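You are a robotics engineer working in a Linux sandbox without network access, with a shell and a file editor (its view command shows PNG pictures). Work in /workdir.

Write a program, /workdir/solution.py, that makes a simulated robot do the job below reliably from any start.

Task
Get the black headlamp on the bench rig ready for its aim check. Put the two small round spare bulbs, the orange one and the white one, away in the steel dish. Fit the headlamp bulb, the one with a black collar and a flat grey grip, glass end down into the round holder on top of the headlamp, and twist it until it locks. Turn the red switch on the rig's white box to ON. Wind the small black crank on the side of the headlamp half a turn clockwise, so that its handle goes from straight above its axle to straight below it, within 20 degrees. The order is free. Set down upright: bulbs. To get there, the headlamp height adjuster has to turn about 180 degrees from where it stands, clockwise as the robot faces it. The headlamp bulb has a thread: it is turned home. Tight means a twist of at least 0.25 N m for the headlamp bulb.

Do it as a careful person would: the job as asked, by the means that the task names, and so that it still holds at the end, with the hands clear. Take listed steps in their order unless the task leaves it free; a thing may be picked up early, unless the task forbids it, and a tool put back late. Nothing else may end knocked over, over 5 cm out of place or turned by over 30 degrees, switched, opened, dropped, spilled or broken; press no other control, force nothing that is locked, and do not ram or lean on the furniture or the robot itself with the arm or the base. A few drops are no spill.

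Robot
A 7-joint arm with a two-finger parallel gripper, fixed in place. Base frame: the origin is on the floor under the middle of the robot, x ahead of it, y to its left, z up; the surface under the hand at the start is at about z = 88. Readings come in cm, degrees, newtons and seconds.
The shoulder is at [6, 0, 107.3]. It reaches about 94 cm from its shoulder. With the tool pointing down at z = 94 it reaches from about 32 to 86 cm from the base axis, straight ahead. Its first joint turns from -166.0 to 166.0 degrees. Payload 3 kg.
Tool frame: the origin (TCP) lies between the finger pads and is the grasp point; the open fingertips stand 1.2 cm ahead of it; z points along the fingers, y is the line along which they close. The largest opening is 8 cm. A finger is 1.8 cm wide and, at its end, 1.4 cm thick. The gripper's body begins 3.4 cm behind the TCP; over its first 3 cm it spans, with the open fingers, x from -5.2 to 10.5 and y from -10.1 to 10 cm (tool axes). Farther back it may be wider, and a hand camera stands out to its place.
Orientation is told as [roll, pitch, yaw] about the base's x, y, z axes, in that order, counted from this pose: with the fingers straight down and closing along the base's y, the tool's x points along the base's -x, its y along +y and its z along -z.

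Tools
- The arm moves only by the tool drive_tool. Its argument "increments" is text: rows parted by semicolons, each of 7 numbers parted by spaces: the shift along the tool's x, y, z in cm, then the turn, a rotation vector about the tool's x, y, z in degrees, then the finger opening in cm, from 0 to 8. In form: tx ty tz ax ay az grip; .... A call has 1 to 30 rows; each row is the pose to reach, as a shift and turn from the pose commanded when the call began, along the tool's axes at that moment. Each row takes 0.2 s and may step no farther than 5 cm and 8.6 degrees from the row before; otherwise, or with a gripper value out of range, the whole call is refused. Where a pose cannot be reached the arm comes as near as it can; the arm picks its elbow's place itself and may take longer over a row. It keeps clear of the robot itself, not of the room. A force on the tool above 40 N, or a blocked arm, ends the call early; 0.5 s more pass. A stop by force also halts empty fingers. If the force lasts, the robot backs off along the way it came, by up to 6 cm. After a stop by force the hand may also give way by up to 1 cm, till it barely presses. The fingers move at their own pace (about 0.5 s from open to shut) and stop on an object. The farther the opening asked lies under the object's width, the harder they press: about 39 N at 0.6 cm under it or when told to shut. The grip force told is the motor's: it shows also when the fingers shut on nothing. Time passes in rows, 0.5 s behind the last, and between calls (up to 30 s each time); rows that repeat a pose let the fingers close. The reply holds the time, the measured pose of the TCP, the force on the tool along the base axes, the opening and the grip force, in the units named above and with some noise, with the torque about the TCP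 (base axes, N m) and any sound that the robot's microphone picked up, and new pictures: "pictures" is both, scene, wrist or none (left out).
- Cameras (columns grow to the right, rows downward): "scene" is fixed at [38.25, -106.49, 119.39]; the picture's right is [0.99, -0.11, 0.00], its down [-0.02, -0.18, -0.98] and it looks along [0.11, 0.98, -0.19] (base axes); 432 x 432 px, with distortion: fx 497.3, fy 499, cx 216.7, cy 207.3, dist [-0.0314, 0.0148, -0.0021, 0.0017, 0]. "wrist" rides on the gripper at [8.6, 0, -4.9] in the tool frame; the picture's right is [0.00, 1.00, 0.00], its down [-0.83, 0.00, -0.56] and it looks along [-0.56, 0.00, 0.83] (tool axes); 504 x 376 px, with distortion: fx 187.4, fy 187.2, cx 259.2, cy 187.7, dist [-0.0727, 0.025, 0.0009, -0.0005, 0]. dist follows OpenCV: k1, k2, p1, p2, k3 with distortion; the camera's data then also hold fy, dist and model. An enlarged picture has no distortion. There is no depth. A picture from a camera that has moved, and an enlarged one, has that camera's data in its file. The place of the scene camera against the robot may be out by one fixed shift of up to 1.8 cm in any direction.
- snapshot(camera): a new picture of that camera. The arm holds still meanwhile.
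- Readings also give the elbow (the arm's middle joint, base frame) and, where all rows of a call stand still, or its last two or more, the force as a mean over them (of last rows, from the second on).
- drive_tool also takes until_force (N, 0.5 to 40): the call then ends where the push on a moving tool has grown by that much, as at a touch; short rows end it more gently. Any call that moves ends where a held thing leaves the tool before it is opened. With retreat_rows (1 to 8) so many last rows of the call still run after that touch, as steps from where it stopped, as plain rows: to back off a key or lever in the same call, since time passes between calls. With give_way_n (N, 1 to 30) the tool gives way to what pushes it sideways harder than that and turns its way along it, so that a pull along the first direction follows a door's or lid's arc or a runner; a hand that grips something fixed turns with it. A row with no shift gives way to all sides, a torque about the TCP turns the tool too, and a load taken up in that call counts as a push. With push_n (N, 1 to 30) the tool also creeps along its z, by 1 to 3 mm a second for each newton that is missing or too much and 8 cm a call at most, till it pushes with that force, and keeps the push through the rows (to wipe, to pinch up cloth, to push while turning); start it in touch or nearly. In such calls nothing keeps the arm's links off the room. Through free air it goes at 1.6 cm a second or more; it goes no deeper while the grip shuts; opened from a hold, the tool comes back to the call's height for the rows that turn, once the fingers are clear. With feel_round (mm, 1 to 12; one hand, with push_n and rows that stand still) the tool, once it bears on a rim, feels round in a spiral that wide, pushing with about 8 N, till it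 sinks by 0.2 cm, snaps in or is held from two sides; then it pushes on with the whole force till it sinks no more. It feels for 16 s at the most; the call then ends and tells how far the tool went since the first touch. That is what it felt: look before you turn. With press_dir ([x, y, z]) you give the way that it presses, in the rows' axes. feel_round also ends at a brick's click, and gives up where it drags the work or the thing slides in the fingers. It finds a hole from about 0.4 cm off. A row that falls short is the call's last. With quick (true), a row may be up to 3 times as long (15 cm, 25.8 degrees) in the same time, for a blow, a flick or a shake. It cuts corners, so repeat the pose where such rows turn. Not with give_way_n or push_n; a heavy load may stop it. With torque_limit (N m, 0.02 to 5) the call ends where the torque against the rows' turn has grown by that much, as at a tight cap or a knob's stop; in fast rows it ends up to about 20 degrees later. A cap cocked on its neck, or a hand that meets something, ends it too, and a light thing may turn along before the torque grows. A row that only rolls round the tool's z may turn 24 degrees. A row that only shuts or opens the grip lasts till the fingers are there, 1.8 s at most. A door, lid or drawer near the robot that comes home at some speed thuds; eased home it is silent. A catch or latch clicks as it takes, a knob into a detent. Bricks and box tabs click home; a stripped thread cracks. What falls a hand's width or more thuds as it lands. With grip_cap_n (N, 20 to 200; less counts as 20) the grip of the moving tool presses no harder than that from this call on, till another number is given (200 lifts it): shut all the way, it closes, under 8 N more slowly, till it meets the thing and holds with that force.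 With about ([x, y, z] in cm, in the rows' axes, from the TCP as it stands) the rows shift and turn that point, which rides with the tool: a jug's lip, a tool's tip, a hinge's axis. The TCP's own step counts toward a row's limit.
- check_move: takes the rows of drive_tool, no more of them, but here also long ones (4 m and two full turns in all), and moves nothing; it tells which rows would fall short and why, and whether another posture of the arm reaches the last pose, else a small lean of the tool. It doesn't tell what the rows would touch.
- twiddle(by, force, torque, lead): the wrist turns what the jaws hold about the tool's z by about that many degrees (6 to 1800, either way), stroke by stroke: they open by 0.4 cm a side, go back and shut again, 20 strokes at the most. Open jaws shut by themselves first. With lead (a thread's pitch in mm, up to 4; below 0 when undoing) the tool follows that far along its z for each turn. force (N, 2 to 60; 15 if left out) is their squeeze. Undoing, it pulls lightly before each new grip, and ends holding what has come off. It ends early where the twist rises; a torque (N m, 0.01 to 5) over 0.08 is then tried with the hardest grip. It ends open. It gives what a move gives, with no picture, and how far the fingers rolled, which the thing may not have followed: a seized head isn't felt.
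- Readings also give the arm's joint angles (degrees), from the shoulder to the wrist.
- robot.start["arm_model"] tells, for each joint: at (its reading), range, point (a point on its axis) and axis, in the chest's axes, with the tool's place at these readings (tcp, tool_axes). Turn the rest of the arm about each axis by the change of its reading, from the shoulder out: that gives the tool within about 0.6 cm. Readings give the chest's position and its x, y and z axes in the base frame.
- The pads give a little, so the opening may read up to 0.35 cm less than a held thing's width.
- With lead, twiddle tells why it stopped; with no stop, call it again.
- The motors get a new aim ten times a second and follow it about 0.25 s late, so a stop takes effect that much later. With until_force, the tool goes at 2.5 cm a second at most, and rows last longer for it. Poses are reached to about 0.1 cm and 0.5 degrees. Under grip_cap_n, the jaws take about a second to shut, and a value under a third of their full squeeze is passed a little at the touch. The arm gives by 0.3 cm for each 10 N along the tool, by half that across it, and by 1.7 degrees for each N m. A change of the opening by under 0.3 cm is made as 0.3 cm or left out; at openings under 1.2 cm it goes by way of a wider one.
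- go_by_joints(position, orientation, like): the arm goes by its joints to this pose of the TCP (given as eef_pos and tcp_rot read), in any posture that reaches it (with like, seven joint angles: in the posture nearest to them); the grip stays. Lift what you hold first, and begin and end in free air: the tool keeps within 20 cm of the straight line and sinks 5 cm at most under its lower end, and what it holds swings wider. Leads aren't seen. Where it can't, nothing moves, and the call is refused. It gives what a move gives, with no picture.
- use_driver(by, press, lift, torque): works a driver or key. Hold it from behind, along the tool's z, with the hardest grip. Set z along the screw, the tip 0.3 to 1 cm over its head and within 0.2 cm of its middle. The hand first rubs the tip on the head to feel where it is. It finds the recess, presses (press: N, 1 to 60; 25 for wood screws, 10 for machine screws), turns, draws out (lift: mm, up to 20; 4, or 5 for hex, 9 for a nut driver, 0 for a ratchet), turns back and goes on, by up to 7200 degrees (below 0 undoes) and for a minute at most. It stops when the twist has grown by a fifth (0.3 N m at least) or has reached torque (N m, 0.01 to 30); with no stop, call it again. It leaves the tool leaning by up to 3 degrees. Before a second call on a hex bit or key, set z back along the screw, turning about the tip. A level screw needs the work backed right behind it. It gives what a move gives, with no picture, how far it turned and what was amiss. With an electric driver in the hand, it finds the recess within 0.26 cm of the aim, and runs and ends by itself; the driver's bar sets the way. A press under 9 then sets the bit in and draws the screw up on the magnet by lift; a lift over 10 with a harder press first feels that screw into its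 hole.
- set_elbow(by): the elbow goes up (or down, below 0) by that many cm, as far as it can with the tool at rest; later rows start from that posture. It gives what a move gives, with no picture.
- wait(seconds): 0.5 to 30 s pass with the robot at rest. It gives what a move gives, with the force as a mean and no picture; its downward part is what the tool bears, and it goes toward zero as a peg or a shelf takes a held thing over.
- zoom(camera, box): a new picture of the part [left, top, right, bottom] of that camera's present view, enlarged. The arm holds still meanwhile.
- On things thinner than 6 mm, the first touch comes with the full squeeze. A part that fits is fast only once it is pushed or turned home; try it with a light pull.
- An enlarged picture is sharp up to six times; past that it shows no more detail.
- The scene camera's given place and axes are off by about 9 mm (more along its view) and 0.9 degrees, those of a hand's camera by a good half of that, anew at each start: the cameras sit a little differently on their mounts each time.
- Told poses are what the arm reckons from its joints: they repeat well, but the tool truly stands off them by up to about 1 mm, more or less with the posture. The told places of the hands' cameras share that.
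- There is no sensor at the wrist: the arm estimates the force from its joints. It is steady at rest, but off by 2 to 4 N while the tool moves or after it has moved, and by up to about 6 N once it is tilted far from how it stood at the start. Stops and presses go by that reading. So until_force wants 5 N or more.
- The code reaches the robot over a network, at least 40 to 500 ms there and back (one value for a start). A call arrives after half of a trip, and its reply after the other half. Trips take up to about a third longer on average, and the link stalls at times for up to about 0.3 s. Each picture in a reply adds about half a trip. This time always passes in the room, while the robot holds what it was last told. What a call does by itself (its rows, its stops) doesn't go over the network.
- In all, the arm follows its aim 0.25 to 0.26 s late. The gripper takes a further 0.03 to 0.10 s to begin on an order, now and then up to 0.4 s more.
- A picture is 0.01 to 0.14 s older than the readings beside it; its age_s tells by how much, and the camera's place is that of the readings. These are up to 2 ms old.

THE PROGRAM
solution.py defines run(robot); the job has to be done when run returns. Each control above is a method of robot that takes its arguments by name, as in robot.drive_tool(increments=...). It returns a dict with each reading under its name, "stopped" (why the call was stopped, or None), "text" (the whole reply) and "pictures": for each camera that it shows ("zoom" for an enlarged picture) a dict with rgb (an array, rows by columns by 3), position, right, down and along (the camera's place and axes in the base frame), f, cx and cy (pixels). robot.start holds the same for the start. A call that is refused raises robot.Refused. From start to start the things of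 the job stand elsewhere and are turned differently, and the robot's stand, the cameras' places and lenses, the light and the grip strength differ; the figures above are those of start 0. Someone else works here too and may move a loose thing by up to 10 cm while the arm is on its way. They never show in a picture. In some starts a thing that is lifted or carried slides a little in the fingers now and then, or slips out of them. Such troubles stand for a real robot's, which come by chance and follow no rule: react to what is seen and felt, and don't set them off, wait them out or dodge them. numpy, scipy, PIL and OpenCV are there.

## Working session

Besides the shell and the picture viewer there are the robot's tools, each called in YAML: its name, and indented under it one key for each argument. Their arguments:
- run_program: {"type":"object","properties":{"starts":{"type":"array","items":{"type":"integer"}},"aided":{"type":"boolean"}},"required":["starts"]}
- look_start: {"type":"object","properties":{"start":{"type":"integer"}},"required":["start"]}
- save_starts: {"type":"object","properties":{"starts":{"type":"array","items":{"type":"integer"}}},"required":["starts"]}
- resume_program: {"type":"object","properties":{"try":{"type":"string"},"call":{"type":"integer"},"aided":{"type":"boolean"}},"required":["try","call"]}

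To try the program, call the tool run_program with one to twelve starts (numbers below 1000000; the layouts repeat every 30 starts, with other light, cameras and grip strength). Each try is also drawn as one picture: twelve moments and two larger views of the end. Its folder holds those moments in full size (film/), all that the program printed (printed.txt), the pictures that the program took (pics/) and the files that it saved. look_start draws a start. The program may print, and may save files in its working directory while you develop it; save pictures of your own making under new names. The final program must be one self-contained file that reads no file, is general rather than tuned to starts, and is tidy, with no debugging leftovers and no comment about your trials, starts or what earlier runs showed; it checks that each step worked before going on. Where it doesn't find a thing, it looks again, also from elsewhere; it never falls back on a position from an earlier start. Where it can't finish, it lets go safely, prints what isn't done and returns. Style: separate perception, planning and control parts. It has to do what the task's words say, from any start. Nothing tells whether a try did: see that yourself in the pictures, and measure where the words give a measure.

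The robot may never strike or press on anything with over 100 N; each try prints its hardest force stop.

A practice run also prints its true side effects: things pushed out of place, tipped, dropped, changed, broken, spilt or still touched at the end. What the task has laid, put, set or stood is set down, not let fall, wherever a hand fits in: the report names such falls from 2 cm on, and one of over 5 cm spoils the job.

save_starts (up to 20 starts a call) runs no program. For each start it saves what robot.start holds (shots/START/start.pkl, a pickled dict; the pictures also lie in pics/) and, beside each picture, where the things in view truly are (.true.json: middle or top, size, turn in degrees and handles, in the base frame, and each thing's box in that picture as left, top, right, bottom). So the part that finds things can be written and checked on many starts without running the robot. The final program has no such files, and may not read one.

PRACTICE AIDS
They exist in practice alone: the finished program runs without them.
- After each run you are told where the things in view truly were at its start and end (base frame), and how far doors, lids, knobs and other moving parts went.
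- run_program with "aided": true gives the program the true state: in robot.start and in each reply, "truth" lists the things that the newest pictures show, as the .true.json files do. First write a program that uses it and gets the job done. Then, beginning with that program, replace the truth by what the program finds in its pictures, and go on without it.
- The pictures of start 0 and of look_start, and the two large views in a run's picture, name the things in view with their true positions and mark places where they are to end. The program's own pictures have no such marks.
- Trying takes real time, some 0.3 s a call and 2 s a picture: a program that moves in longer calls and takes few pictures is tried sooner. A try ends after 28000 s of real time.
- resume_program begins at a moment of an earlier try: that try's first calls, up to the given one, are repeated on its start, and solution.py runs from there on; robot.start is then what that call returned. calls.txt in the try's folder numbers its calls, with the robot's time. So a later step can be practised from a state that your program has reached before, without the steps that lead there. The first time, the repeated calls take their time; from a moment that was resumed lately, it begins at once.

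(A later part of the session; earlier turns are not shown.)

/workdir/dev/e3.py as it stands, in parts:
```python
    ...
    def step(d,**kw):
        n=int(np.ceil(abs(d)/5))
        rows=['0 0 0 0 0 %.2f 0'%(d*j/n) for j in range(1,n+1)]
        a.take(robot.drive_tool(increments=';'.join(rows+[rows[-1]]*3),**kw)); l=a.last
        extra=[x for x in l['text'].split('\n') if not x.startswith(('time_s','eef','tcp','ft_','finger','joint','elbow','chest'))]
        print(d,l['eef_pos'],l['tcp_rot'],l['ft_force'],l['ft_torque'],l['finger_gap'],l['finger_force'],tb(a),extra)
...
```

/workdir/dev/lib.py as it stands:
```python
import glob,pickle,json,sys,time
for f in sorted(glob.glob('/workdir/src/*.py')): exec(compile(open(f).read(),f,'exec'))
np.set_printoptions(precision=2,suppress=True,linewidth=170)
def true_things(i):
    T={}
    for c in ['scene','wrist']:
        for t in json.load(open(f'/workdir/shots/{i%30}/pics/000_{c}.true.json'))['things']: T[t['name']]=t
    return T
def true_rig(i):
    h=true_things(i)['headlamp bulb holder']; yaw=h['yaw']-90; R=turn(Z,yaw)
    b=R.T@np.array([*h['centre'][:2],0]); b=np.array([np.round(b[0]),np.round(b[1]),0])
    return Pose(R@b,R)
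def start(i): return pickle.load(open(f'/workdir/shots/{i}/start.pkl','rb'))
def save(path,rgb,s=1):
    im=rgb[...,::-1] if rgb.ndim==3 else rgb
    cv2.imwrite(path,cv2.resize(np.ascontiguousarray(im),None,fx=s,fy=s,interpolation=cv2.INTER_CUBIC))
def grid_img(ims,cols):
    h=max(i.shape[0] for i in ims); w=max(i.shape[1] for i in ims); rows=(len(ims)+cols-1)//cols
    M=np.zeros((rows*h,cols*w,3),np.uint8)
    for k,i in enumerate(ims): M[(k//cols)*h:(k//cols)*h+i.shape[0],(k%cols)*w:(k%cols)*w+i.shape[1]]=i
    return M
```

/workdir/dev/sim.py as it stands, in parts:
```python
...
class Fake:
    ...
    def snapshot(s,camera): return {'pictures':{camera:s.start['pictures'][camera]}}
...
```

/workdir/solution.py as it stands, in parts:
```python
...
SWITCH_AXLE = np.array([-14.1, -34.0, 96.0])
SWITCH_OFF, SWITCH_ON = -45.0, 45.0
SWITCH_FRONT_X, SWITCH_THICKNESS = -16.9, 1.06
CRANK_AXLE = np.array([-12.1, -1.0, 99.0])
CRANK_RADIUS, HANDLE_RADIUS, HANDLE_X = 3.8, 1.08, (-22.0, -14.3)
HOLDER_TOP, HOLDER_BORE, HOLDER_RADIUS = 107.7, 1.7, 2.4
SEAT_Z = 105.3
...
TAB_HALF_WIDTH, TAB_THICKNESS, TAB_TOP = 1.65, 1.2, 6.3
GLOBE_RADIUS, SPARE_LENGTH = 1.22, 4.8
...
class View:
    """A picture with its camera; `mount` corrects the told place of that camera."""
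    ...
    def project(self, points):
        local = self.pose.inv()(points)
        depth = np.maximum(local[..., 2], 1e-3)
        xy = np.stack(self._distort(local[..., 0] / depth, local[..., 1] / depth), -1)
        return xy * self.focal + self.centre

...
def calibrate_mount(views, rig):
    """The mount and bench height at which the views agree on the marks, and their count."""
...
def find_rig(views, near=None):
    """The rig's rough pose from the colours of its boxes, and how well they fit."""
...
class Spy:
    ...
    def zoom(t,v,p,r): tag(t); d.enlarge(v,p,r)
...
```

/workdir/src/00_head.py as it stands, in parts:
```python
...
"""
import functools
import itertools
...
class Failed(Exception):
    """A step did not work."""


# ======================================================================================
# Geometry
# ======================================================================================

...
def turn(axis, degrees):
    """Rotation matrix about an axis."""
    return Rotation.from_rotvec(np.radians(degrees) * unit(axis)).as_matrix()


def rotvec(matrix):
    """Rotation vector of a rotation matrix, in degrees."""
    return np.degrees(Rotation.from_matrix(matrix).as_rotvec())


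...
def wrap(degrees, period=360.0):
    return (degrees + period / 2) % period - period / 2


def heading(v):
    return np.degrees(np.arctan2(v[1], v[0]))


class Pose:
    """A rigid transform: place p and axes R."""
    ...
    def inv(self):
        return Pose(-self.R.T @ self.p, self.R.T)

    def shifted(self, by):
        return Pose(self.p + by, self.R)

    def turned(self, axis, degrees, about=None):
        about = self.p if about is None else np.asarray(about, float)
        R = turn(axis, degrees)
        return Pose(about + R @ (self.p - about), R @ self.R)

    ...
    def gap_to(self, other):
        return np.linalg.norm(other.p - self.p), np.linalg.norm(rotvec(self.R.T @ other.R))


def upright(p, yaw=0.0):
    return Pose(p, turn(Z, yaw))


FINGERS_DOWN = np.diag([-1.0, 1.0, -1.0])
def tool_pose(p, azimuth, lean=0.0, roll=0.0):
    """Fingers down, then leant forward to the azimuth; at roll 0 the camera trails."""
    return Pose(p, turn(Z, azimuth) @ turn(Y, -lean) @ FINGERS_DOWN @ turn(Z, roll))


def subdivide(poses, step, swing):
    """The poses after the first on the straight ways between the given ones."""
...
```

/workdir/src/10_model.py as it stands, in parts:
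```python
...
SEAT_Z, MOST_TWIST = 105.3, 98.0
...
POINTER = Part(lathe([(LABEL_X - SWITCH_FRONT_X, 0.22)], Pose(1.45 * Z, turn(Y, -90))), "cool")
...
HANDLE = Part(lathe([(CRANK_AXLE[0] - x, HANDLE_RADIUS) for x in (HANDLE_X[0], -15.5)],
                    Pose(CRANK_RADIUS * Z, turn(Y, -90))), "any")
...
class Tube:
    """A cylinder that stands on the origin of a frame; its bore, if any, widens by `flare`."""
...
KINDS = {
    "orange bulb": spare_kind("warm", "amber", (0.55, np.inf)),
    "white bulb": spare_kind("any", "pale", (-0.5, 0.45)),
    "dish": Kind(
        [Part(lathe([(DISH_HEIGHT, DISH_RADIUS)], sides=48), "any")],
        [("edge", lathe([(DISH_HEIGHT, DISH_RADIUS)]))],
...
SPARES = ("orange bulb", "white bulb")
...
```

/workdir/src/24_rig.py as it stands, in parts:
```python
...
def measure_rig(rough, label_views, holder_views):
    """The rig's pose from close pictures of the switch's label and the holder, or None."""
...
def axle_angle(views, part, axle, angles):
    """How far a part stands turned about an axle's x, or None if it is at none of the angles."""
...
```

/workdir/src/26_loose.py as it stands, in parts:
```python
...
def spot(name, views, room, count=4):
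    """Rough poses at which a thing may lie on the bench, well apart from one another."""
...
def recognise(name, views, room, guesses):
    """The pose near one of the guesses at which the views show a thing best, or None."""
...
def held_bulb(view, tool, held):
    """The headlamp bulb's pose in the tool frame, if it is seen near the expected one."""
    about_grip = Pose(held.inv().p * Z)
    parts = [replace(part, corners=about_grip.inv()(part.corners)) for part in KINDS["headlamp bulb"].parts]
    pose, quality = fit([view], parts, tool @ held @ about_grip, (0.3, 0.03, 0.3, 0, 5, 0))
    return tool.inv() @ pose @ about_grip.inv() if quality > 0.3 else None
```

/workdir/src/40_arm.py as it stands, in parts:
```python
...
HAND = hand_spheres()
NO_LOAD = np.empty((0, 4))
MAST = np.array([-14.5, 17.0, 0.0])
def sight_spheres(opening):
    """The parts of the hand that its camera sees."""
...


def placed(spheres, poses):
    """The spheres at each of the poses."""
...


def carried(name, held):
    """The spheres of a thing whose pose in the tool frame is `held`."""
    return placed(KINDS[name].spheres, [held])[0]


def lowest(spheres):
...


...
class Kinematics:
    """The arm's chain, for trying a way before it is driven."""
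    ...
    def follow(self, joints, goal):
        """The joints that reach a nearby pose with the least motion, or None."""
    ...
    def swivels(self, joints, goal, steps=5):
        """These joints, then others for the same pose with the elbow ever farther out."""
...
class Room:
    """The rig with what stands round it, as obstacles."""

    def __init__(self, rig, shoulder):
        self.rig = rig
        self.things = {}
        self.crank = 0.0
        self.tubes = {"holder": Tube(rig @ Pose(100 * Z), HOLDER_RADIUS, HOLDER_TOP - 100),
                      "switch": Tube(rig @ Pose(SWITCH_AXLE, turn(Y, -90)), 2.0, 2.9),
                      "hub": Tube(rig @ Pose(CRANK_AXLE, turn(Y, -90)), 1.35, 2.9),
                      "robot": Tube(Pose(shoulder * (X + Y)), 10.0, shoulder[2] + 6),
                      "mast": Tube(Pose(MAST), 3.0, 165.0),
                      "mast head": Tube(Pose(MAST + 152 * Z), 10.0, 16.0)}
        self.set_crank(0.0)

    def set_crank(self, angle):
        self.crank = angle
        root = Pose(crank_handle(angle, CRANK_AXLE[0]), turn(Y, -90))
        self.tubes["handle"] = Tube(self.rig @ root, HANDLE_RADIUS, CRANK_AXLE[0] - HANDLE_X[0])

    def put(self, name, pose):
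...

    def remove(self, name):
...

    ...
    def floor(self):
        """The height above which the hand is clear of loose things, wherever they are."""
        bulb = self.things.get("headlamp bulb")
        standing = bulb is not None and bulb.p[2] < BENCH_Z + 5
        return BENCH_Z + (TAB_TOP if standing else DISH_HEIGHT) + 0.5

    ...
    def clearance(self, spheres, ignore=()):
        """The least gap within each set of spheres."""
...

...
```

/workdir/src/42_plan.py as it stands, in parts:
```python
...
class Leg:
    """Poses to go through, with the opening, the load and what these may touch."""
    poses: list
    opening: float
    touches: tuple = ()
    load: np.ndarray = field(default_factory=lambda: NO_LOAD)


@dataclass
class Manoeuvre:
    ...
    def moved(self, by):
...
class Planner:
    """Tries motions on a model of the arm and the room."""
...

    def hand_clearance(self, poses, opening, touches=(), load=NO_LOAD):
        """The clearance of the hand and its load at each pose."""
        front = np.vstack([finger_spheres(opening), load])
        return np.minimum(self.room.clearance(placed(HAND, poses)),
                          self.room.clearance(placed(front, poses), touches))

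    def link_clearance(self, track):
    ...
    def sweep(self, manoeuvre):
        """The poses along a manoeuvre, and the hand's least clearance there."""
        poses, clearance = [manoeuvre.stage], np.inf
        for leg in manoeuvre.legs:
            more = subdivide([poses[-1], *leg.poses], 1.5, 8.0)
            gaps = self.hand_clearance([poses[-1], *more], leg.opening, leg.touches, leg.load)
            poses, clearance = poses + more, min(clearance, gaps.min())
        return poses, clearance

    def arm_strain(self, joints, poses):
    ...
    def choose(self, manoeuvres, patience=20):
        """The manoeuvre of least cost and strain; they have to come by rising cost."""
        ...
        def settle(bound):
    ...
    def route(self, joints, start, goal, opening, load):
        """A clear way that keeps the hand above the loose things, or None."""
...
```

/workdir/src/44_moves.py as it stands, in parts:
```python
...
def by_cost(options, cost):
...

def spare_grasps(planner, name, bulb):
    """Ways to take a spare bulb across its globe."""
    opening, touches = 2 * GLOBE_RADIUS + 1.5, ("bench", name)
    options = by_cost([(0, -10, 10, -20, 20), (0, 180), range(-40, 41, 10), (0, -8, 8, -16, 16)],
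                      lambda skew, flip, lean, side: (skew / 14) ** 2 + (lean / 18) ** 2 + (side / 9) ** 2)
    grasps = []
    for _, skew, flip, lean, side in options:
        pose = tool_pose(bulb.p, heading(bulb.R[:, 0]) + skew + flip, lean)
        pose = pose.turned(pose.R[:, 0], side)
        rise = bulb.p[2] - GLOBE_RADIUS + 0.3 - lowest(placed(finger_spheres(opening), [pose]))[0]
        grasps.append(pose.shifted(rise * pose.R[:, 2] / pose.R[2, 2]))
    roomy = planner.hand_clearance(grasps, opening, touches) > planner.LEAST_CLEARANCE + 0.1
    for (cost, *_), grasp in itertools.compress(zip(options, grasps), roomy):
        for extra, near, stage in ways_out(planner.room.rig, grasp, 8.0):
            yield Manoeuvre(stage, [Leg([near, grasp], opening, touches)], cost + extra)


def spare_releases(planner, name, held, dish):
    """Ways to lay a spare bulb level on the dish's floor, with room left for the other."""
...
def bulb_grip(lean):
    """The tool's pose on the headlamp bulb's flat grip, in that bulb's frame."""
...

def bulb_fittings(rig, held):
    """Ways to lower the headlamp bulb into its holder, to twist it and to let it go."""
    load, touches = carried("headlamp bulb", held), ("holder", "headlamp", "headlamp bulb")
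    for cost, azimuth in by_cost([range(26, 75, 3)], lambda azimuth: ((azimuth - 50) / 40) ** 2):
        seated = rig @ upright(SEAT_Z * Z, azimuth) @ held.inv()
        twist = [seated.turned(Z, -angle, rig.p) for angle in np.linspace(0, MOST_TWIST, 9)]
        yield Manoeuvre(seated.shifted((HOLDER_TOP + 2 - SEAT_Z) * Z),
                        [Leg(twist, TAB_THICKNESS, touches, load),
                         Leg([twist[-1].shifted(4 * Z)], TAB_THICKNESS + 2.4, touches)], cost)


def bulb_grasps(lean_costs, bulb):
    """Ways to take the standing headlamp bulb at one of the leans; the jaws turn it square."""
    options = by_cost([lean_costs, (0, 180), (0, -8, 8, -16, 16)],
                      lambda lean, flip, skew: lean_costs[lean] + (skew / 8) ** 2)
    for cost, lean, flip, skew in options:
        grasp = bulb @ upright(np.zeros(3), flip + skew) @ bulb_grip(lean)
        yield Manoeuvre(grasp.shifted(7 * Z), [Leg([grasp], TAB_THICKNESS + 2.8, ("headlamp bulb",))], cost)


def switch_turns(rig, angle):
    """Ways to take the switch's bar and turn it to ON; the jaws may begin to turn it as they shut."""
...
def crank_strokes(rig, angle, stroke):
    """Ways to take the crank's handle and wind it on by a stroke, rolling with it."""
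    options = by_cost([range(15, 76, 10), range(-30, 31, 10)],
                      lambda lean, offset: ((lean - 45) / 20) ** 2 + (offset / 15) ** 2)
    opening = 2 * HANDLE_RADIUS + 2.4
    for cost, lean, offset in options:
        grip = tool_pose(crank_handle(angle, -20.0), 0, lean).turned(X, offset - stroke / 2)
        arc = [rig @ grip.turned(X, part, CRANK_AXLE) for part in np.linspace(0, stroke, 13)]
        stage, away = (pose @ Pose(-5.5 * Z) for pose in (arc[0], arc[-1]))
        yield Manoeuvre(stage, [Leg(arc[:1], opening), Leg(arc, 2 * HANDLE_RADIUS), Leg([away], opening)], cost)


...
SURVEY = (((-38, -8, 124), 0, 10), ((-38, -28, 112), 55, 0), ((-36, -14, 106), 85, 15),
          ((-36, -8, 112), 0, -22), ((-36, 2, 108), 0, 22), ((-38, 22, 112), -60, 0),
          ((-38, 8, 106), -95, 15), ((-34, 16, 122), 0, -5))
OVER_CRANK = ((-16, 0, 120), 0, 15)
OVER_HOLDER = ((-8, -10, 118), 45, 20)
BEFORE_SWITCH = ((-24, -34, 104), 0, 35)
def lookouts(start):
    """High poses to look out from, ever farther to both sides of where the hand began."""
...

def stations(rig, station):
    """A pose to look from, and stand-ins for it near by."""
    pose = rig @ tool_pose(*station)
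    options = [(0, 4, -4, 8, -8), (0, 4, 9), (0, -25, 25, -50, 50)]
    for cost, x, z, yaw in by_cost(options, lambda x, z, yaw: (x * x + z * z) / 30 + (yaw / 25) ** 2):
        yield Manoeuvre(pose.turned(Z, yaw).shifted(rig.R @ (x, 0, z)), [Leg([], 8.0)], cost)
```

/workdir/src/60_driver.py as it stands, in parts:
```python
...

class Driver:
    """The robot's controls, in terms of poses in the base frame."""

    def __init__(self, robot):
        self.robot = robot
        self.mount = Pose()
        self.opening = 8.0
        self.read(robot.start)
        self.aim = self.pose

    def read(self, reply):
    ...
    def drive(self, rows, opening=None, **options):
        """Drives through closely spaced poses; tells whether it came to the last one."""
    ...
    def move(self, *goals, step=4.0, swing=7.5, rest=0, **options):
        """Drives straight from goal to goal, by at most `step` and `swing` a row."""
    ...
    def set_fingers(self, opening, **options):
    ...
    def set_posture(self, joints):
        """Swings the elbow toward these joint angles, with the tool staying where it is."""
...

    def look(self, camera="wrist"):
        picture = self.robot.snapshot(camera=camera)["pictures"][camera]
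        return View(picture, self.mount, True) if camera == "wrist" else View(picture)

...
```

```bash
cd /workdir; python3 - <<'E'
s=open('src/44_moves.py').read()
s=s.replace('''def spare_grasps(planner, name, bulb):
    """Ways to take a spare bulb across its globe."""
    opening, touches = 2 * GLOBE_RADIUS + 1.5, ("bench", name)
    options = by_cost([(0, -10, 10, -20, 20), (0, 180), range(-40, 41, 10), (0, -8, 8, -16, 16)],
                      lambda skew, flip, lean, side: (skew / 14) ** 2 + (lean / 18) ** 2 + (side / 9) ** 2)
''','''def spare_flip_costs(planner, name):
    """What it costs to lay a spare bulb in the dish, when it is taken from one end or the other."""
    releases = {flip: planner.choose(spare_releases(planner, name, tool_pose(0.3 * Z, flip).inv(),
                                                    planner.room.things["dish"])) for flip in (0, 180)}
    return {flip: release.cost / 2 if release else 10.0 for flip, release in releases.items()}


def spare_grasps(planner, name, flip_costs, bulb):
    """Ways to take a spare bulb across its globe."""
    opening, touches = 2 * GLOBE_RADIUS + 1.5, ("bench", name)
    options = by_cost(
        [flip_costs, (0, -10, 10, -20, 20), range(-40, 41, 10), (0, -8, 8, -16, 16)],
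        lambda flip, skew, lean, side: flip_costs[flip] + (skew / 14) ** 2 + (lean / 18) ** 2 + (side / 9) ** 2)
''').replace("for _, skew, flip, lean, side in options","for _, flip, skew, lean, side in options")
s=s.replace('''def bulb_grasps(''','''def bulb_lean_costs(planner):
    """The leans of the hand at which the headlamp bulb can be fitted, and what each costs."""
    fittings = {lean: planner.choose(bulb_fittings(planner.room.rig, bulb_grip(lean).inv()))
                for lean in (20, 28, 35, 42, 48)}
    return {lean: fitting.cost + (lean / 25) ** 2 for lean, fitting in fittings.items() if fitting}


def bulb_grasps(''')
s=s.replace('''def stations(rig, station):
    """A pose to look from, and stand-ins for it near by."""
    pose = rig @ tool_pose(*station)
''','''def station_over(rig, point):
    """A station from which the hand camera looks down on a point."""
    x, y, _ = rig.inv()(point)
    return (min(x, -29) + 1, y, 104), 0, 0


def stations(rig, station, opening):
    """A pose to look from, and stand-ins for it near by."""
    pose = rig @ tool_pose(*station)
''').replace("[Leg([], 8.0)]","[Leg([], opening)]")
open('src/44_moves.py','w').write(s)

s=open('src/60_driver.py').read()
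s=s.replace('''        self.mount = Pose()
        self.opening = 8.0
        self.read(robot.start)
        self.aim = self.pose
''','''        self.opening, self.load = 8.0, NO_LOAD
        self.read(robot.start)
        self.aim = self.pose
        self.lens = View(robot.start["pictures"]["wrist"], hand=self.in_sight())
        self.camera, self.mount = self.pose.inv() @ self.lens.told, Pose()
''')
a=s.index('    def look(')
s=s[:a]+'''    def in_sight(self, with_load=True):
        """The spheres that block the hand camera's sight."""
        spheres = np.vstack([sight_spheres(self.gap), self.load if with_load else NO_LOAD])
        return placed(spheres, [self.pose])[0]

    def look(self):
        return View(self.robot.snapshot(camera="wrist")["pictures"]["wrist"], self.mount, self.in_sight())

    def enlarge(self, point, radius, with_load=True):
        """An enlarged picture of a ball round a point."""
        lens, local = self.lens, (self.pose @ self.camera @ self.mount).inv()(point)
        half = radius * lens.focal[0] / max(local[2], 1.0) * lens.size / lens.size.min()
        half = np.clip(half, lens.size / 14, lens.size / 2)
        middle = np.clip(lens.project(lens.pose(local)), half, lens.size - half)
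        box = np.round(np.append(middle - half, middle + half)).astype(int).tolist()
        picture = self.robot.zoom(camera="wrist", box=box)["pictures"]["zoom"]
        return View(picture, self.mount, self.in_sight(with_load))

'''
open('src/60_driver.py','w').write(s)
E
cat > src/62_pilot.py <<'E'

class Pilot:
    """Takes the hand through free air to where a manoeuvre begins."""

    def __init__(self, driver, planner):
        self.driver, self.planner = driver, planner

    def find_route(self, joints, goal):
        driver = self.driver
        return self.planner.route(joints, driver.aim, goal, max(driver.opening, driver.gap), driver.load)

    def travel(self, goal):
        driver, arm = self.driver, self.planner.arm
        way = self.find_route(driver.joints, goal)
        if way is None:
            for joints in list(arm.swivels(arm.follow(driver.joints, driver.aim), driver.aim, 3))[1:]:
                if self.find_route(joints, goal) and self.swivel(joints):
                    way = self.find_route(driver.joints, goal)
                    break
        if way is None:
            raise Failed("there is no clear way for the hand")
        if not driver.move(*way, step=2.5 if len(driver.load) else 4.0):
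            raise Failed(f"the arm stopped on its way ({driver.stopped})")

    def swivel(self, joints):
        """Swings the elbow over to these joints, if there is room for that."""
        driver, planner = self.driver, self.planner
        count = int(np.abs(joints - driver.joints).max() // 25) + 1
        stops = [planner.arm.follow(q, driver.aim) for q in np.linspace(driver.joints, joints, count + 1)[1:]]
        if any(q is None for q in stops) or planner.link_clearance(stops) < 1.5:
            return False
        for q in stops:
            driver.set_posture(q)
        return True

    def begin(self, manoeuvres, purpose):
        """Chooses a manoeuvre, and goes to its stage in a posture from which it can be done."""
        driver, planner = self.driver, self.planner
        manoeuvre = planner.choose(manoeuvres)
        if manoeuvre is None:
            raise Cramped(f"the hand has no room to {purpose}")
        self.travel(manoeuvre.stage)
        poses, _ = planner.sweep(manoeuvre)
        if planner.arm_strain(driver.joints, poses) > planner.arm_strain(manoeuvre.joints, poses) + 0.5:
            self.swivel(manoeuvre.joints)
        if np.isinf(planner.arm_strain(driver.joints, poses)):
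            raise Failed(f"the arm finds no posture to {purpose}")
        return manoeuvre

E
cat > src/64_scout.py <<'E'

def find_bearings(driver):
    """Looks out from high up till the rig is seen; tells roughly where it stands."""
    views = [driver.lens]
    for pose in lookouts(driver.pose):
        if driver.move(pose):
            views.append(driver.look())
        if len(views) > 3:
            rig, quality = find_rig(views)
            if quality > 0.45:
                return rig
    raise Failed("the rig was not found")


class Scout:
    """Moves the hand camera about, and keeps the model of the room up to date."""

    def __init__(self, pilot):
        self.pilot, self.driver, self.room = pilot, pilot.driver, pilot.planner.room
        self.surveys = 0

    def go(self, station):
        self.pilot.begin(stations(self.room.rig, station, max(self.driver.gap, self.driver.opening)), "look")

    def survey(self):
        """Pictures of the whole bench, from somewhat other places each time."""
        aside = (0, 6, -6)[self.surveys % 3]
        self.surveys += 1
        views = []
        for place, azimuth, lean in SURVEY:
            with contextlib.suppress(Cramped):
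                self.go((place + aside * Y, azimuth, lean))
                views.append(self.driver.look())
        return views

    def set_up(self):
        """Calibrates the camera, measures the rig and finds the loose things."""
        driver, room, views = self.driver, self.room, []
        for _ in range(3):
            latest = self.survey()
            views = views[-4:] + latest
            if calibrate_mount(views, room.rig) < 40:
                continue
            driver.mount = views[0].mount
            room.set_rig(find_rig(views)[0])
            holder = [self.close_up(station, HOLDER_TOP * Z, 4.0) for station in (OVER_CRANK, OVER_HOLDER)]
            rig = measure_rig(room.rig, [self.close_up(BEFORE_SWITCH, SWITCH_AXLE, 6.0)], holder)
            if rig is not None:
                room.set_rig(rig)
                self.take_stock(latest, KINDS)
                return
        raise Failed("the rig could not be measured")

    def close_up(self, station, point, radius):
        self.go(station)
        return self.driver.enlarge(self.room.rig(point), radius)

    def take_stock(self, views, names):
        for name in names:
            self.note(name, recognise(name, views, self.room, spot(name, views, self.room)))

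    def note(self, name, pose):
        if pose is None:
            self.room.remove(name)
        else:
            self.room.put(name, pose)

    def glance(self, name):
        """Looks for a thing from where the hand is: first at its last place, then all round."""
        def close_look(guess):
            corners = guess(np.vstack([part.corners for part in KINDS[name].parts]))
            middle = corners.mean(0)
            view = self.driver.enlarge(middle, np.linalg.norm(corners - middle, axis=1).max() + 1.5)
            return recognise(name, [view], self.room, [guess])

        pose = close_look(self.room.things[name]) if name in self.room.things else None
        if pose is None:
            views = [self.driver.look()]
            rough = recognise(name, views, self.room, spot(name, views, self.room, 6))
            pose = rough and close_look(rough)
        self.note(name, pose)
        return pose

    def search(self, name, near=None):
        """Finds a thing anew: from over the place where it was, else on the whole bench."""
        if near is not None:
            self.go(station_over(self.room.rig, near))
            self.glance(name)
        for _ in range(2):
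            if name not in self.room.things:
                self.take_stock(self.survey(), [name])
        if name not in self.room.things:
            raise Failed(f"the {name} was not found")

    def switch_angle(self):
        view = self.close_up(BEFORE_SWITCH, SWITCH_AXLE, 5.0)
        return axle_angle([view], POINTER, self.room.rig @ Pose(SWITCH_AXLE), (SWITCH_OFF, -15, 15, SWITCH_ON))

    def crank_angle(self):
        view = self.close_up(OVER_CRANK, CRANK_AXLE - 3 * X, 7.5)
        return axle_angle([view], HANDLE, self.room.rig @ Pose(CRANK_AXLE), [self.room.crank])

E
python3 - <<'E'
s=open('/workdir/src/00_head.py').read()
s=s.replace('import functools','import contextlib\nimport functools')
s=s.replace('''    """A step did not work."""
''','''    """A step did not work."""


class Cramped(Failed):
    """The hand has no room for a step."""
''')
open('/workdir/src/00_head.py','w').write(s)
s=open('/workdir/src/40_arm.py').read()
a=s.index('    def __init__(self, rig, shoulder):'); b=s.index('    def set_crank')
s=s[:a]+'''    def __init__(self, rig, shoulder):
        self.things, self.crank = {}, 0.0
        self.tubes = {"robot": Tube(Pose(shoulder * (X + Y)), 10.0, shoulder[2] + 6),
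                      "mast": Tube(Pose(MAST), 3.0, 165.0),
                      "mast head": Tube(Pose(MAST + 152 * Z), 10.0, 16.0)}
        self.set_rig(rig)

    def set_rig(self, rig):
        self.rig = rig
        self.tubes["holder"] = Tube(rig @ Pose(100 * Z), HOLDER_RADIUS, HOLDER_TOP - 100)
        self.tubes["switch"] = Tube(rig @ Pose(SWITCH_AXLE, turn(Y, -90)), 2.0, 2.9)
        self.tubes["hub"] = Tube(rig @ Pose(CRANK_AXLE, turn(Y, -90)), 1.35, 2.9)
        self.set_crank(self.crank)

'''+s[b:]
open('/workdir/src/40_arm.py','w').write(s)
E
cat > src/70_job.py <<'E'

class Job:
    """The steps of the job. Each one checks its own work, and can be tried again."""

    def __init__(self, driver, arm, rig):
        self.driver, self.room = driver, Room(rig, arm.shoulder)
        self.planner = Planner(arm, self.room)
        self.pilot = Pilot(driver, self.planner)
        self.scout = Scout(self.pilot)
        self.holding, self.held = None, None

    # ---- Handling loose things ----

    def close_in(self, name, manoeuvres, purpose):
        """Goes to the stage of a manoeuvre at a thing, and fits it to what is seen from there."""
        believed = None
        for _ in range(5):
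            if name not in self.room.things:
                self.scout.search(name, believed and believed.p)
            believed = self.room.things[name]
            plan = self.pilot.begin(manoeuvres(believed), purpose)
            seen = self.scout.glance(name)
            if seen is not None and believed.gap_to(seen) < (0.7, 10):
                plan = plan.moved(seen @ believed.inv())
                if self.planner.sweep(plan)[1] > self.planner.LEAST_CLEARANCE - 0.1:
                    return plan
        raise Failed(f"the {name} is not where it seemed to be")

    def reach(self, plan):
        """Feels its way along a manoeuvre's first leg, with the fingers open."""
        leg = plan.legs[0]
        self.driver.set_fingers(leg.opening)
        if not self.driver.move(*leg.poses, step=0.5, until_force=8):
            self.back_out(plan)
            raise Failed("the hand met something on its way in")

    def back_out(self, plan):
        """Goes back toward the stage, no higher than it has to with a load."""
        driver = self.driver
        way = subdivide([driver.aim, *plan.legs[0].poses[-2::-1], plan.stage], 0.5, 4.0)
        if len(driver.load):
            free = self.planner.hand_clearance(way, driver.gap, load=driver.load) > 1.5
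            free &= lowest(placed(driver.load, way)) > self.room.floor()
            way = way[:np.append(free, True).argmax() + 1]
        driver.drive(way[1::2] + way[-1:])

    def take(self, name, plan, width, squeeze):
        driver = self.driver
        self.reach(plan)
        driver.set_fingers(0, grip_cap_n=squeeze)
        if abs(driver.gap - width) > 0.4:
            driver.set_fingers(plan.legs[0].opening)
            self.back_out(plan)
            raise Failed(f"the fingers missed the {name}")
        self.hold(name, driver.pose.inv() @ self.room.things[name])
        self.room.remove(name)
        self.back_out(plan)
        if driver.gap < width - 0.6:
            raise Failed(f"the {name} slipped out")

    def hold(self, name, held):
        self.holding, self.held = name, held
        self.driver.load = carried(name, held) if name else NO_LOAD

    def release(self, opening):
        self.driver.set_fingers(opening)
        self.room.put(self.holding, self.driver.pose @ self.held)
        self.hold(None, None)

    def set_down(self, plan):
        """Lowers what is held onto its place, lets it go and rises."""
        driver, (down, up) = self.driver, plan.legs
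        if not driver.move(*down.poses, step=0.4, until_force=7) and driver.pose.gap_to(down.poses[-1])[0] > 1.0:
            driver.move(plan.stage, step=1.0)
            raise Failed(f"the {self.holding} did not come down on its place")
        self.release(up.opening)
        driver.move(*up.poses, step=1.0)

    # ---- The spare bulbs ----

    def put_away(self, name):
        planner, room = self.planner, self.room
        if "dish" not in room.things:
            self.scout.search("dish")
        flip_costs = spare_flip_costs(planner, name)
        plan = self.close_in(name, lambda bulb: spare_grasps(planner, name, flip_costs, bulb), f"take the {name}")
        self.take(name, plan, 2 * GLOBE_RADIUS, GENTLE_GRIP)
        self.set_down(self.close_in("dish", lambda dish: spare_releases(planner, name, self.held, dish),
                                    f"lay the {name} in the dish"))
        self.scout.glance(name)

    # ---- The headlamp bulb ----

    def fit_bulb(self):
        name, driver = "headlamp bulb", self.driver
        lean_costs = bulb_lean_costs(self.planner)
        plan = self.close_in(name, lambda bulb: bulb_grasps(lean_costs, bulb), f"take the {name}")
        self.take(name, plan, TAB_THICKNESS, FULL_GRIP)
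        self.hold(name, squared(self.held))
        plan = self.pilot.begin(bulb_fittings(self.room.rig, self.held), f"fit the {name}")
        self.seat_bulb(plan)
        self.twist_bulb()
        self.release(plan.legs[-1].opening)
        driver.move(driver.aim.shifted(4 * Z), step=1.0)

    def seat_bulb(self, plan):
        driver = self.driver
        seated = plan.legs[0].poses[0]
        driver.settle(seated.shifted((HOLDER_TOP + 0.5 - SEAT_Z) * Z))
        driver.move(driver.aim.shifted((SEAT_Z - HOLDER_TOP - 1.0) * Z), step=0.3, until_force=7)
        if driver.pose.p[2] > seated.p[2] + 0.4:
            driver.move(plan.stage, step=1.0)
            raise Failed("the headlamp bulb did not go into its holder")

    def twist_bulb(self):
        driver = self.driver
        start, snug = driver.aim, driver.gap
        for angle in (80, *np.arange(84, MOST_TWIST + 1, 2)):
            driver.move(start.turned(Z, -angle, self.room.rig.p), swing=5, rest=1)
            if driver.gap > snug + 0.08:
                return
        raise Failed("the headlamp bulb did not lock")

    # ---- The switch and the crank ----

    def work(self, plan, width):
        """Takes a lever, follows its arc, lets it go and backs off."""
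        driver, (approach, arc, _) = self.driver, plan.legs
        self.reach(plan)
        driver.set_fingers(0, grip_cap_n=FULL_GRIP)
        done = abs(driver.gap - width) < 0.6 and driver.move(*arc.poses, step=0.5, swing=5)
        driver.set_fingers(approach.opening)
        driver.move(driver.aim @ Pose(-5.5 * Z), step=1.0)
        return done

    def turn_switch(self):
        angle = self.scout.switch_angle()
        self.work(self.pilot.begin(switch_turns(self.room.rig, angle), "turn the switch"), SWITCH_THICKNESS)
        return self.scout.switch_angle()

    def wind_crank(self):
        room = self.room
        self.scout.crank_angle()
        for k in range(3):
            plan = self.pilot.begin(crank_strokes(room.rig, room.crank, 60), "wind the crank")
            self.work(plan, 2 * HANDLE_RADIUS)
            room.set_crank(room.crank + 60)
        return self.scout.crank_angle()

E
python3 - <<'E'
s=open('/workdir/src/44_moves.py').read()
s=s.replace('''def bulb_fittings(''','''def squared(held):
    """The headlamp bulb's pose in the tool frame once the jaws have set its grip between them."""
    pose = held.turned(held.R[:, 2], -wrap(heading(held.R.T @ Y) - 90, 180) * -1)
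    return Pose(pose.p * (X + Z), pose.R)


def bulb_fittings(''').replace("-wrap(heading(held.R.T @ Y) - 90, 180) * -1","wrap(heading(held.R[1]) - 90, 180)")
s=s.replace('''        seated = rig @ upright(SEAT_Z * Z, azimuth) @ held.inv()
''','''        seated = rig @ upright(SEAT_Z * Z, azimuth + 90 - heading(held.R[1])) @ held.inv()
''')
s=s.replace('''[Leg(arc[:1], opening), Leg(arc, 2 * HANDLE_RADIUS), Leg([away], opening)], cost)''','''[Leg(arc[:1], opening, ("handle",)), Leg(arc, 2 * HANDLE_RADIUS, moves=("handle",)),
                                Leg([away], opening, moves=("handle",))], cost)''')
open('/workdir/src/44_moves.py','w').write(s)
s=open('/workdir/src/42_plan.py').read()
s=s.replace('''    """Poses to go through, with the opening, the load and what these may touch."""''','''    """Poses to go through: the opening, what fingers and load may touch, and what moves along."""''')
s=s.replace('''    load: np.ndarray = field(default_factory=lambda: NO_LOAD)
''','''    load: np.ndarray = field(default_factory=lambda: NO_LOAD)
    moves: tuple = ()
''')
s=s.replace('touches=(), load=NO_LOAD):','touches=(), load=NO_LOAD, moves=()):')
s=s.replace('''self.room.clearance(placed(HAND, poses)),
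                          self.room.clearance(placed(front, poses), touches))''','''self.room.clearance(placed(HAND, poses), moves),
                          self.room.clearance(placed(front, poses), touches + moves))''')
s=s.replace('leg.opening, leg.touches, leg.load)','leg.opening, leg.touches, leg.load, leg.moves)')
open('/workdir/src/42_plan.py','w').write(s)
s=open('/workdir/src/60_driver.py').read()
s=s.replace('''class Driver:''','''GENTLE_GRIP, FULL_GRIP = 20, 200


class Driver:''')
open('/workdir/src/60_driver.py','w').write(s)
E
cat > dev/tools.py <<'E'
import pickle,time,traceback
np.set_printoptions(precision=2,suppress=True,linewidth=220)
LOG=[]; TRUTH={}; G={}
OUT=open('out.txt','w')
TN={'orange bulb':'indicator bulb','white bulb':'brake light bulb','dish':'steel parts dish','headlamp bulb':'headlamp bulb'}
def say(*a): print(*a,file=OUT,flush=True)
def true_pose(n,T=TRUTH):
    t=T[TN[n]]; c=np.array(t['centre']); c[2]=t['foot_top_z'][0]
    if KINDS[n].rest_height: return upright(c+1.2*turn(Z,t['yaw'])@X+1.22*Z,t['yaw'])
    return upright(c,t['yaw'])
def rig_from_truth():
    h=TRUTH['headlamp bulb holder']; R=turn(Z,h['yaw']-90)
    return Pose(R@np.round(R.T@np.array([*h['centre'][:2],0])),R)
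def who():
    f=sys._getframe(2); names=[]
    while f:
        n=f.f_code.co_name
        if f.f_code.co_filename==who.__code__.co_filename and n not in('f','run','drive','move','wrapped','note','<lambda>','<listcomp>','go_','do','attempt'): names.append(n)
        f=f.f_back
    return '/'.join(names[::-1])
import sys
class Spy:
    def __init__(s,robot): s.r=robot; s.start=robot.start; s.Refused=robot.Refused; s.t=0; s.n=0; s.last=robot.start; s.note(robot.start,'start',{})
    def note(s,rep,name,kw):
        s.t=rep.get('time_s',s.t); w=who()
        if 'eef_pos' in rep: s.last=rep
        for x in rep.get('truth',[]) or []: TRUTH[x['name']]=x
        l=s.last; R=Rotation.from_euler('xyz',l['tcp_rot'],degrees=True).as_matrix()@FINGERS_DOWN
        for k,p in (rep.get('pictures') or {}).items(): LOG.append(dict(tag=w,n=s.n,cam=k,pic=p,truth=dict(TRUTH),t=s.t,tool=(np.array(l['eef_pos']),R),gap=l['finger_gap'],mount=G.get('driver') and (G['driver'].mount.p,G['driver'].mount.R),load=G.get('driver') and G['driver'].load))
        if 'eef_pos' in rep:
            rig=G['room'].rig if 'room' in G else Pose(); P=rig.inv()@Pose(l['eef_pos'],R)
            extra=[x for x in rep['text'].split('\n') if not x.startswith(('time_s','eef','tcp','ft_','finger','joint','elbow','chest','mean'))]
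            say(s.n,'%.0fs'%s.t,w,name[:2],P.p,'az%.0f l%.0f'%(wrap(heading(P.R[:,1])-90),np.degrees(np.arccos(min(1,-P.R[2,2])))),'F',(np.array(l.get('mean force',l['ft_force']))@rig.R).round(0),'T',np.array(l['ft_torque'])@rig.R,'g',l['finger_gap'],l['finger_force'],*extra)
    def __getattr__(s,name):
        def f(**kw):
            rep=getattr(s.r,name)(**kw); s.n+=1; s.note(rep,name,kw); return rep
        return f
def hook(owner,name,after):
    old=getattr(owner,name) if owner else globals()[name]
    def wrapped(*a,**k):
        r=old(*a,**k); after(r,*a,**k); return r
    if owner: setattr(owner,name,wrapped)
    else: globals()[name]=wrapped
hook(Driver,'__init__',lambda r,s,*a:G.update(driver=s))
hook(Room,'__init__',lambda r,s,*a:G.update(room=s))
def _note(r,s,n,P):
    rig=s.room.rig; e=''
    if P is not None and TN[n] in TRUTH:
        E=true_pose(n).inv()@P; e='err %s %.0f tilt %s'%(E.p,wrap(heading(E.R[:,0]),360 if n in SPARES else 180),TRUTH[TN[n]]['tilt'])
    say('   NOTE',n,P and rig.inv()(P.p),P and round(heading((rig.inv()@P).R[:,0])),e)
hook(Scout,'note',_note)
def _rig(r,s,rig):
    if 'headlamp bulb holder' in TRUTH: E=rig_from_truth().inv()@rig; say('   RIG err',E.p,'%.2f'%heading(E.R[:,0]))
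    else: say('   RIG',rig.p,'%.2f'%heading(rig.R[:,0]))
hook(Room,'set_rig',_rig)
FITS=[]
hook(None,'fit',lambda r,*a,**k:FITS.append(round(float(r[1]),2)))
def _fits(tag):
    def f(r,*a,**k): say('   ',tag,a[0] if isinstance(a[0],str) else '',FITS,r if isinstance(r,(int,float)) else ''); FITS.clear()
    return f
for _n in ['recognise','measure_rig','axle_angle','held_bulb','calibrate_mount']: hook(None,_n,_fits(_n))
hook(Planner,'choose',lambda r,*a,**k: None if who().endswith('go/begin') else say('    plan',who().split('/')[-2:],r and 'c%.1f cl%.1f'%(r.cost,r.clearance)))
def now(n): return TRUTH.get(n,{}).get('now')
def dump():
    for l in LOG: l['pic']=dict(l['pic'],rgb=cv2.imencode('.png',l['pic']['rgb'])[1])
    pickle.dump(LOG,open('log.pkl','wb'))
_run=globals().get('run')
def run(robot):
    robot=Spy(robot)
    try: (globals().get('go_') or _run)(robot)
    except Exception: say(traceback.format_exc()); print('EXC',traceback.format_exc().split('\n')[-2])
    finally: dump()
E
cat > dev/e7.py <<'E'
def go_(robot):
    d=Driver(robot); job=Job(d,Kinematics(robot.start),find_bearings(d)); job.scout.set_up()
    def held(r,s,*a):
        v=d.enlarge((d.pose@s.held)(3*Z),4.5,False); h=held_bulb(v,d.pose,s.held)
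        t=TRUTH['headlamp bulb']; say('   HELD',h and (s.held.inv()@h).p,h and rotvec((s.held.inv()@h).R),'true foot-believed',true_pose('headlamp bulb').p-(d.pose@s.held).p,t['tilt']); d.look()
    old=Job.seat_bulb
    def seat(s,plan): held(0,s); old(s,plan); held(0,s)
    Job.seat_bulb=seat
    for f in [job.fit_bulb,lambda:job.put_away('orange bulb'),lambda:job.put_away('white bulb'),job.turn_switch,job.wind_crank]:
        try: say('DONE',f(),now('headlamp rig switch'),now('headlamp height adjuster'))
        except Failed as e:
            say('FAILED',e); print('FAILED',e)
            if not isinstance(e,Cramped): raise
    job.scout.go(station_over(job.room.rig,job.room.things['dish'].p))
    for n in SPARES: job.scout.glance(n)
E
cat src/*.py dev/tools.py dev/e7.py > solution.py; python3 -m pyflakes solution.py 2>&1 | head; python3 -c "
exec(open('/workdir/dev/lib.py').read())
for fl in (0,180):
  h=(upright([0,.2,0],fl+8)@bulb_grip(30)).inv(); s=squared(h); print(s.p,s.R[1],bulb_grip(30).inv().p); m=next(bulb_fittings(Pose(),s)); print(heading(m.stage.R[:,1])-90,(m.stage@s).p,(m.stage@s).R[:,2])
"
```

```text
python3.13: No module named pyflakes
[ 2.77 -0.    4.74] [0. 1. 0.] [2.74 0.   4.75]
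50.0 [  0.   -0.  109.7] [-0. -0.  1.]
[2.72 0.   4.77] [ 0. -1.  0.] [2.74 0.   4.75]
50.0 [  0.   -0.  109.7] [-0. -0.  1.]
```

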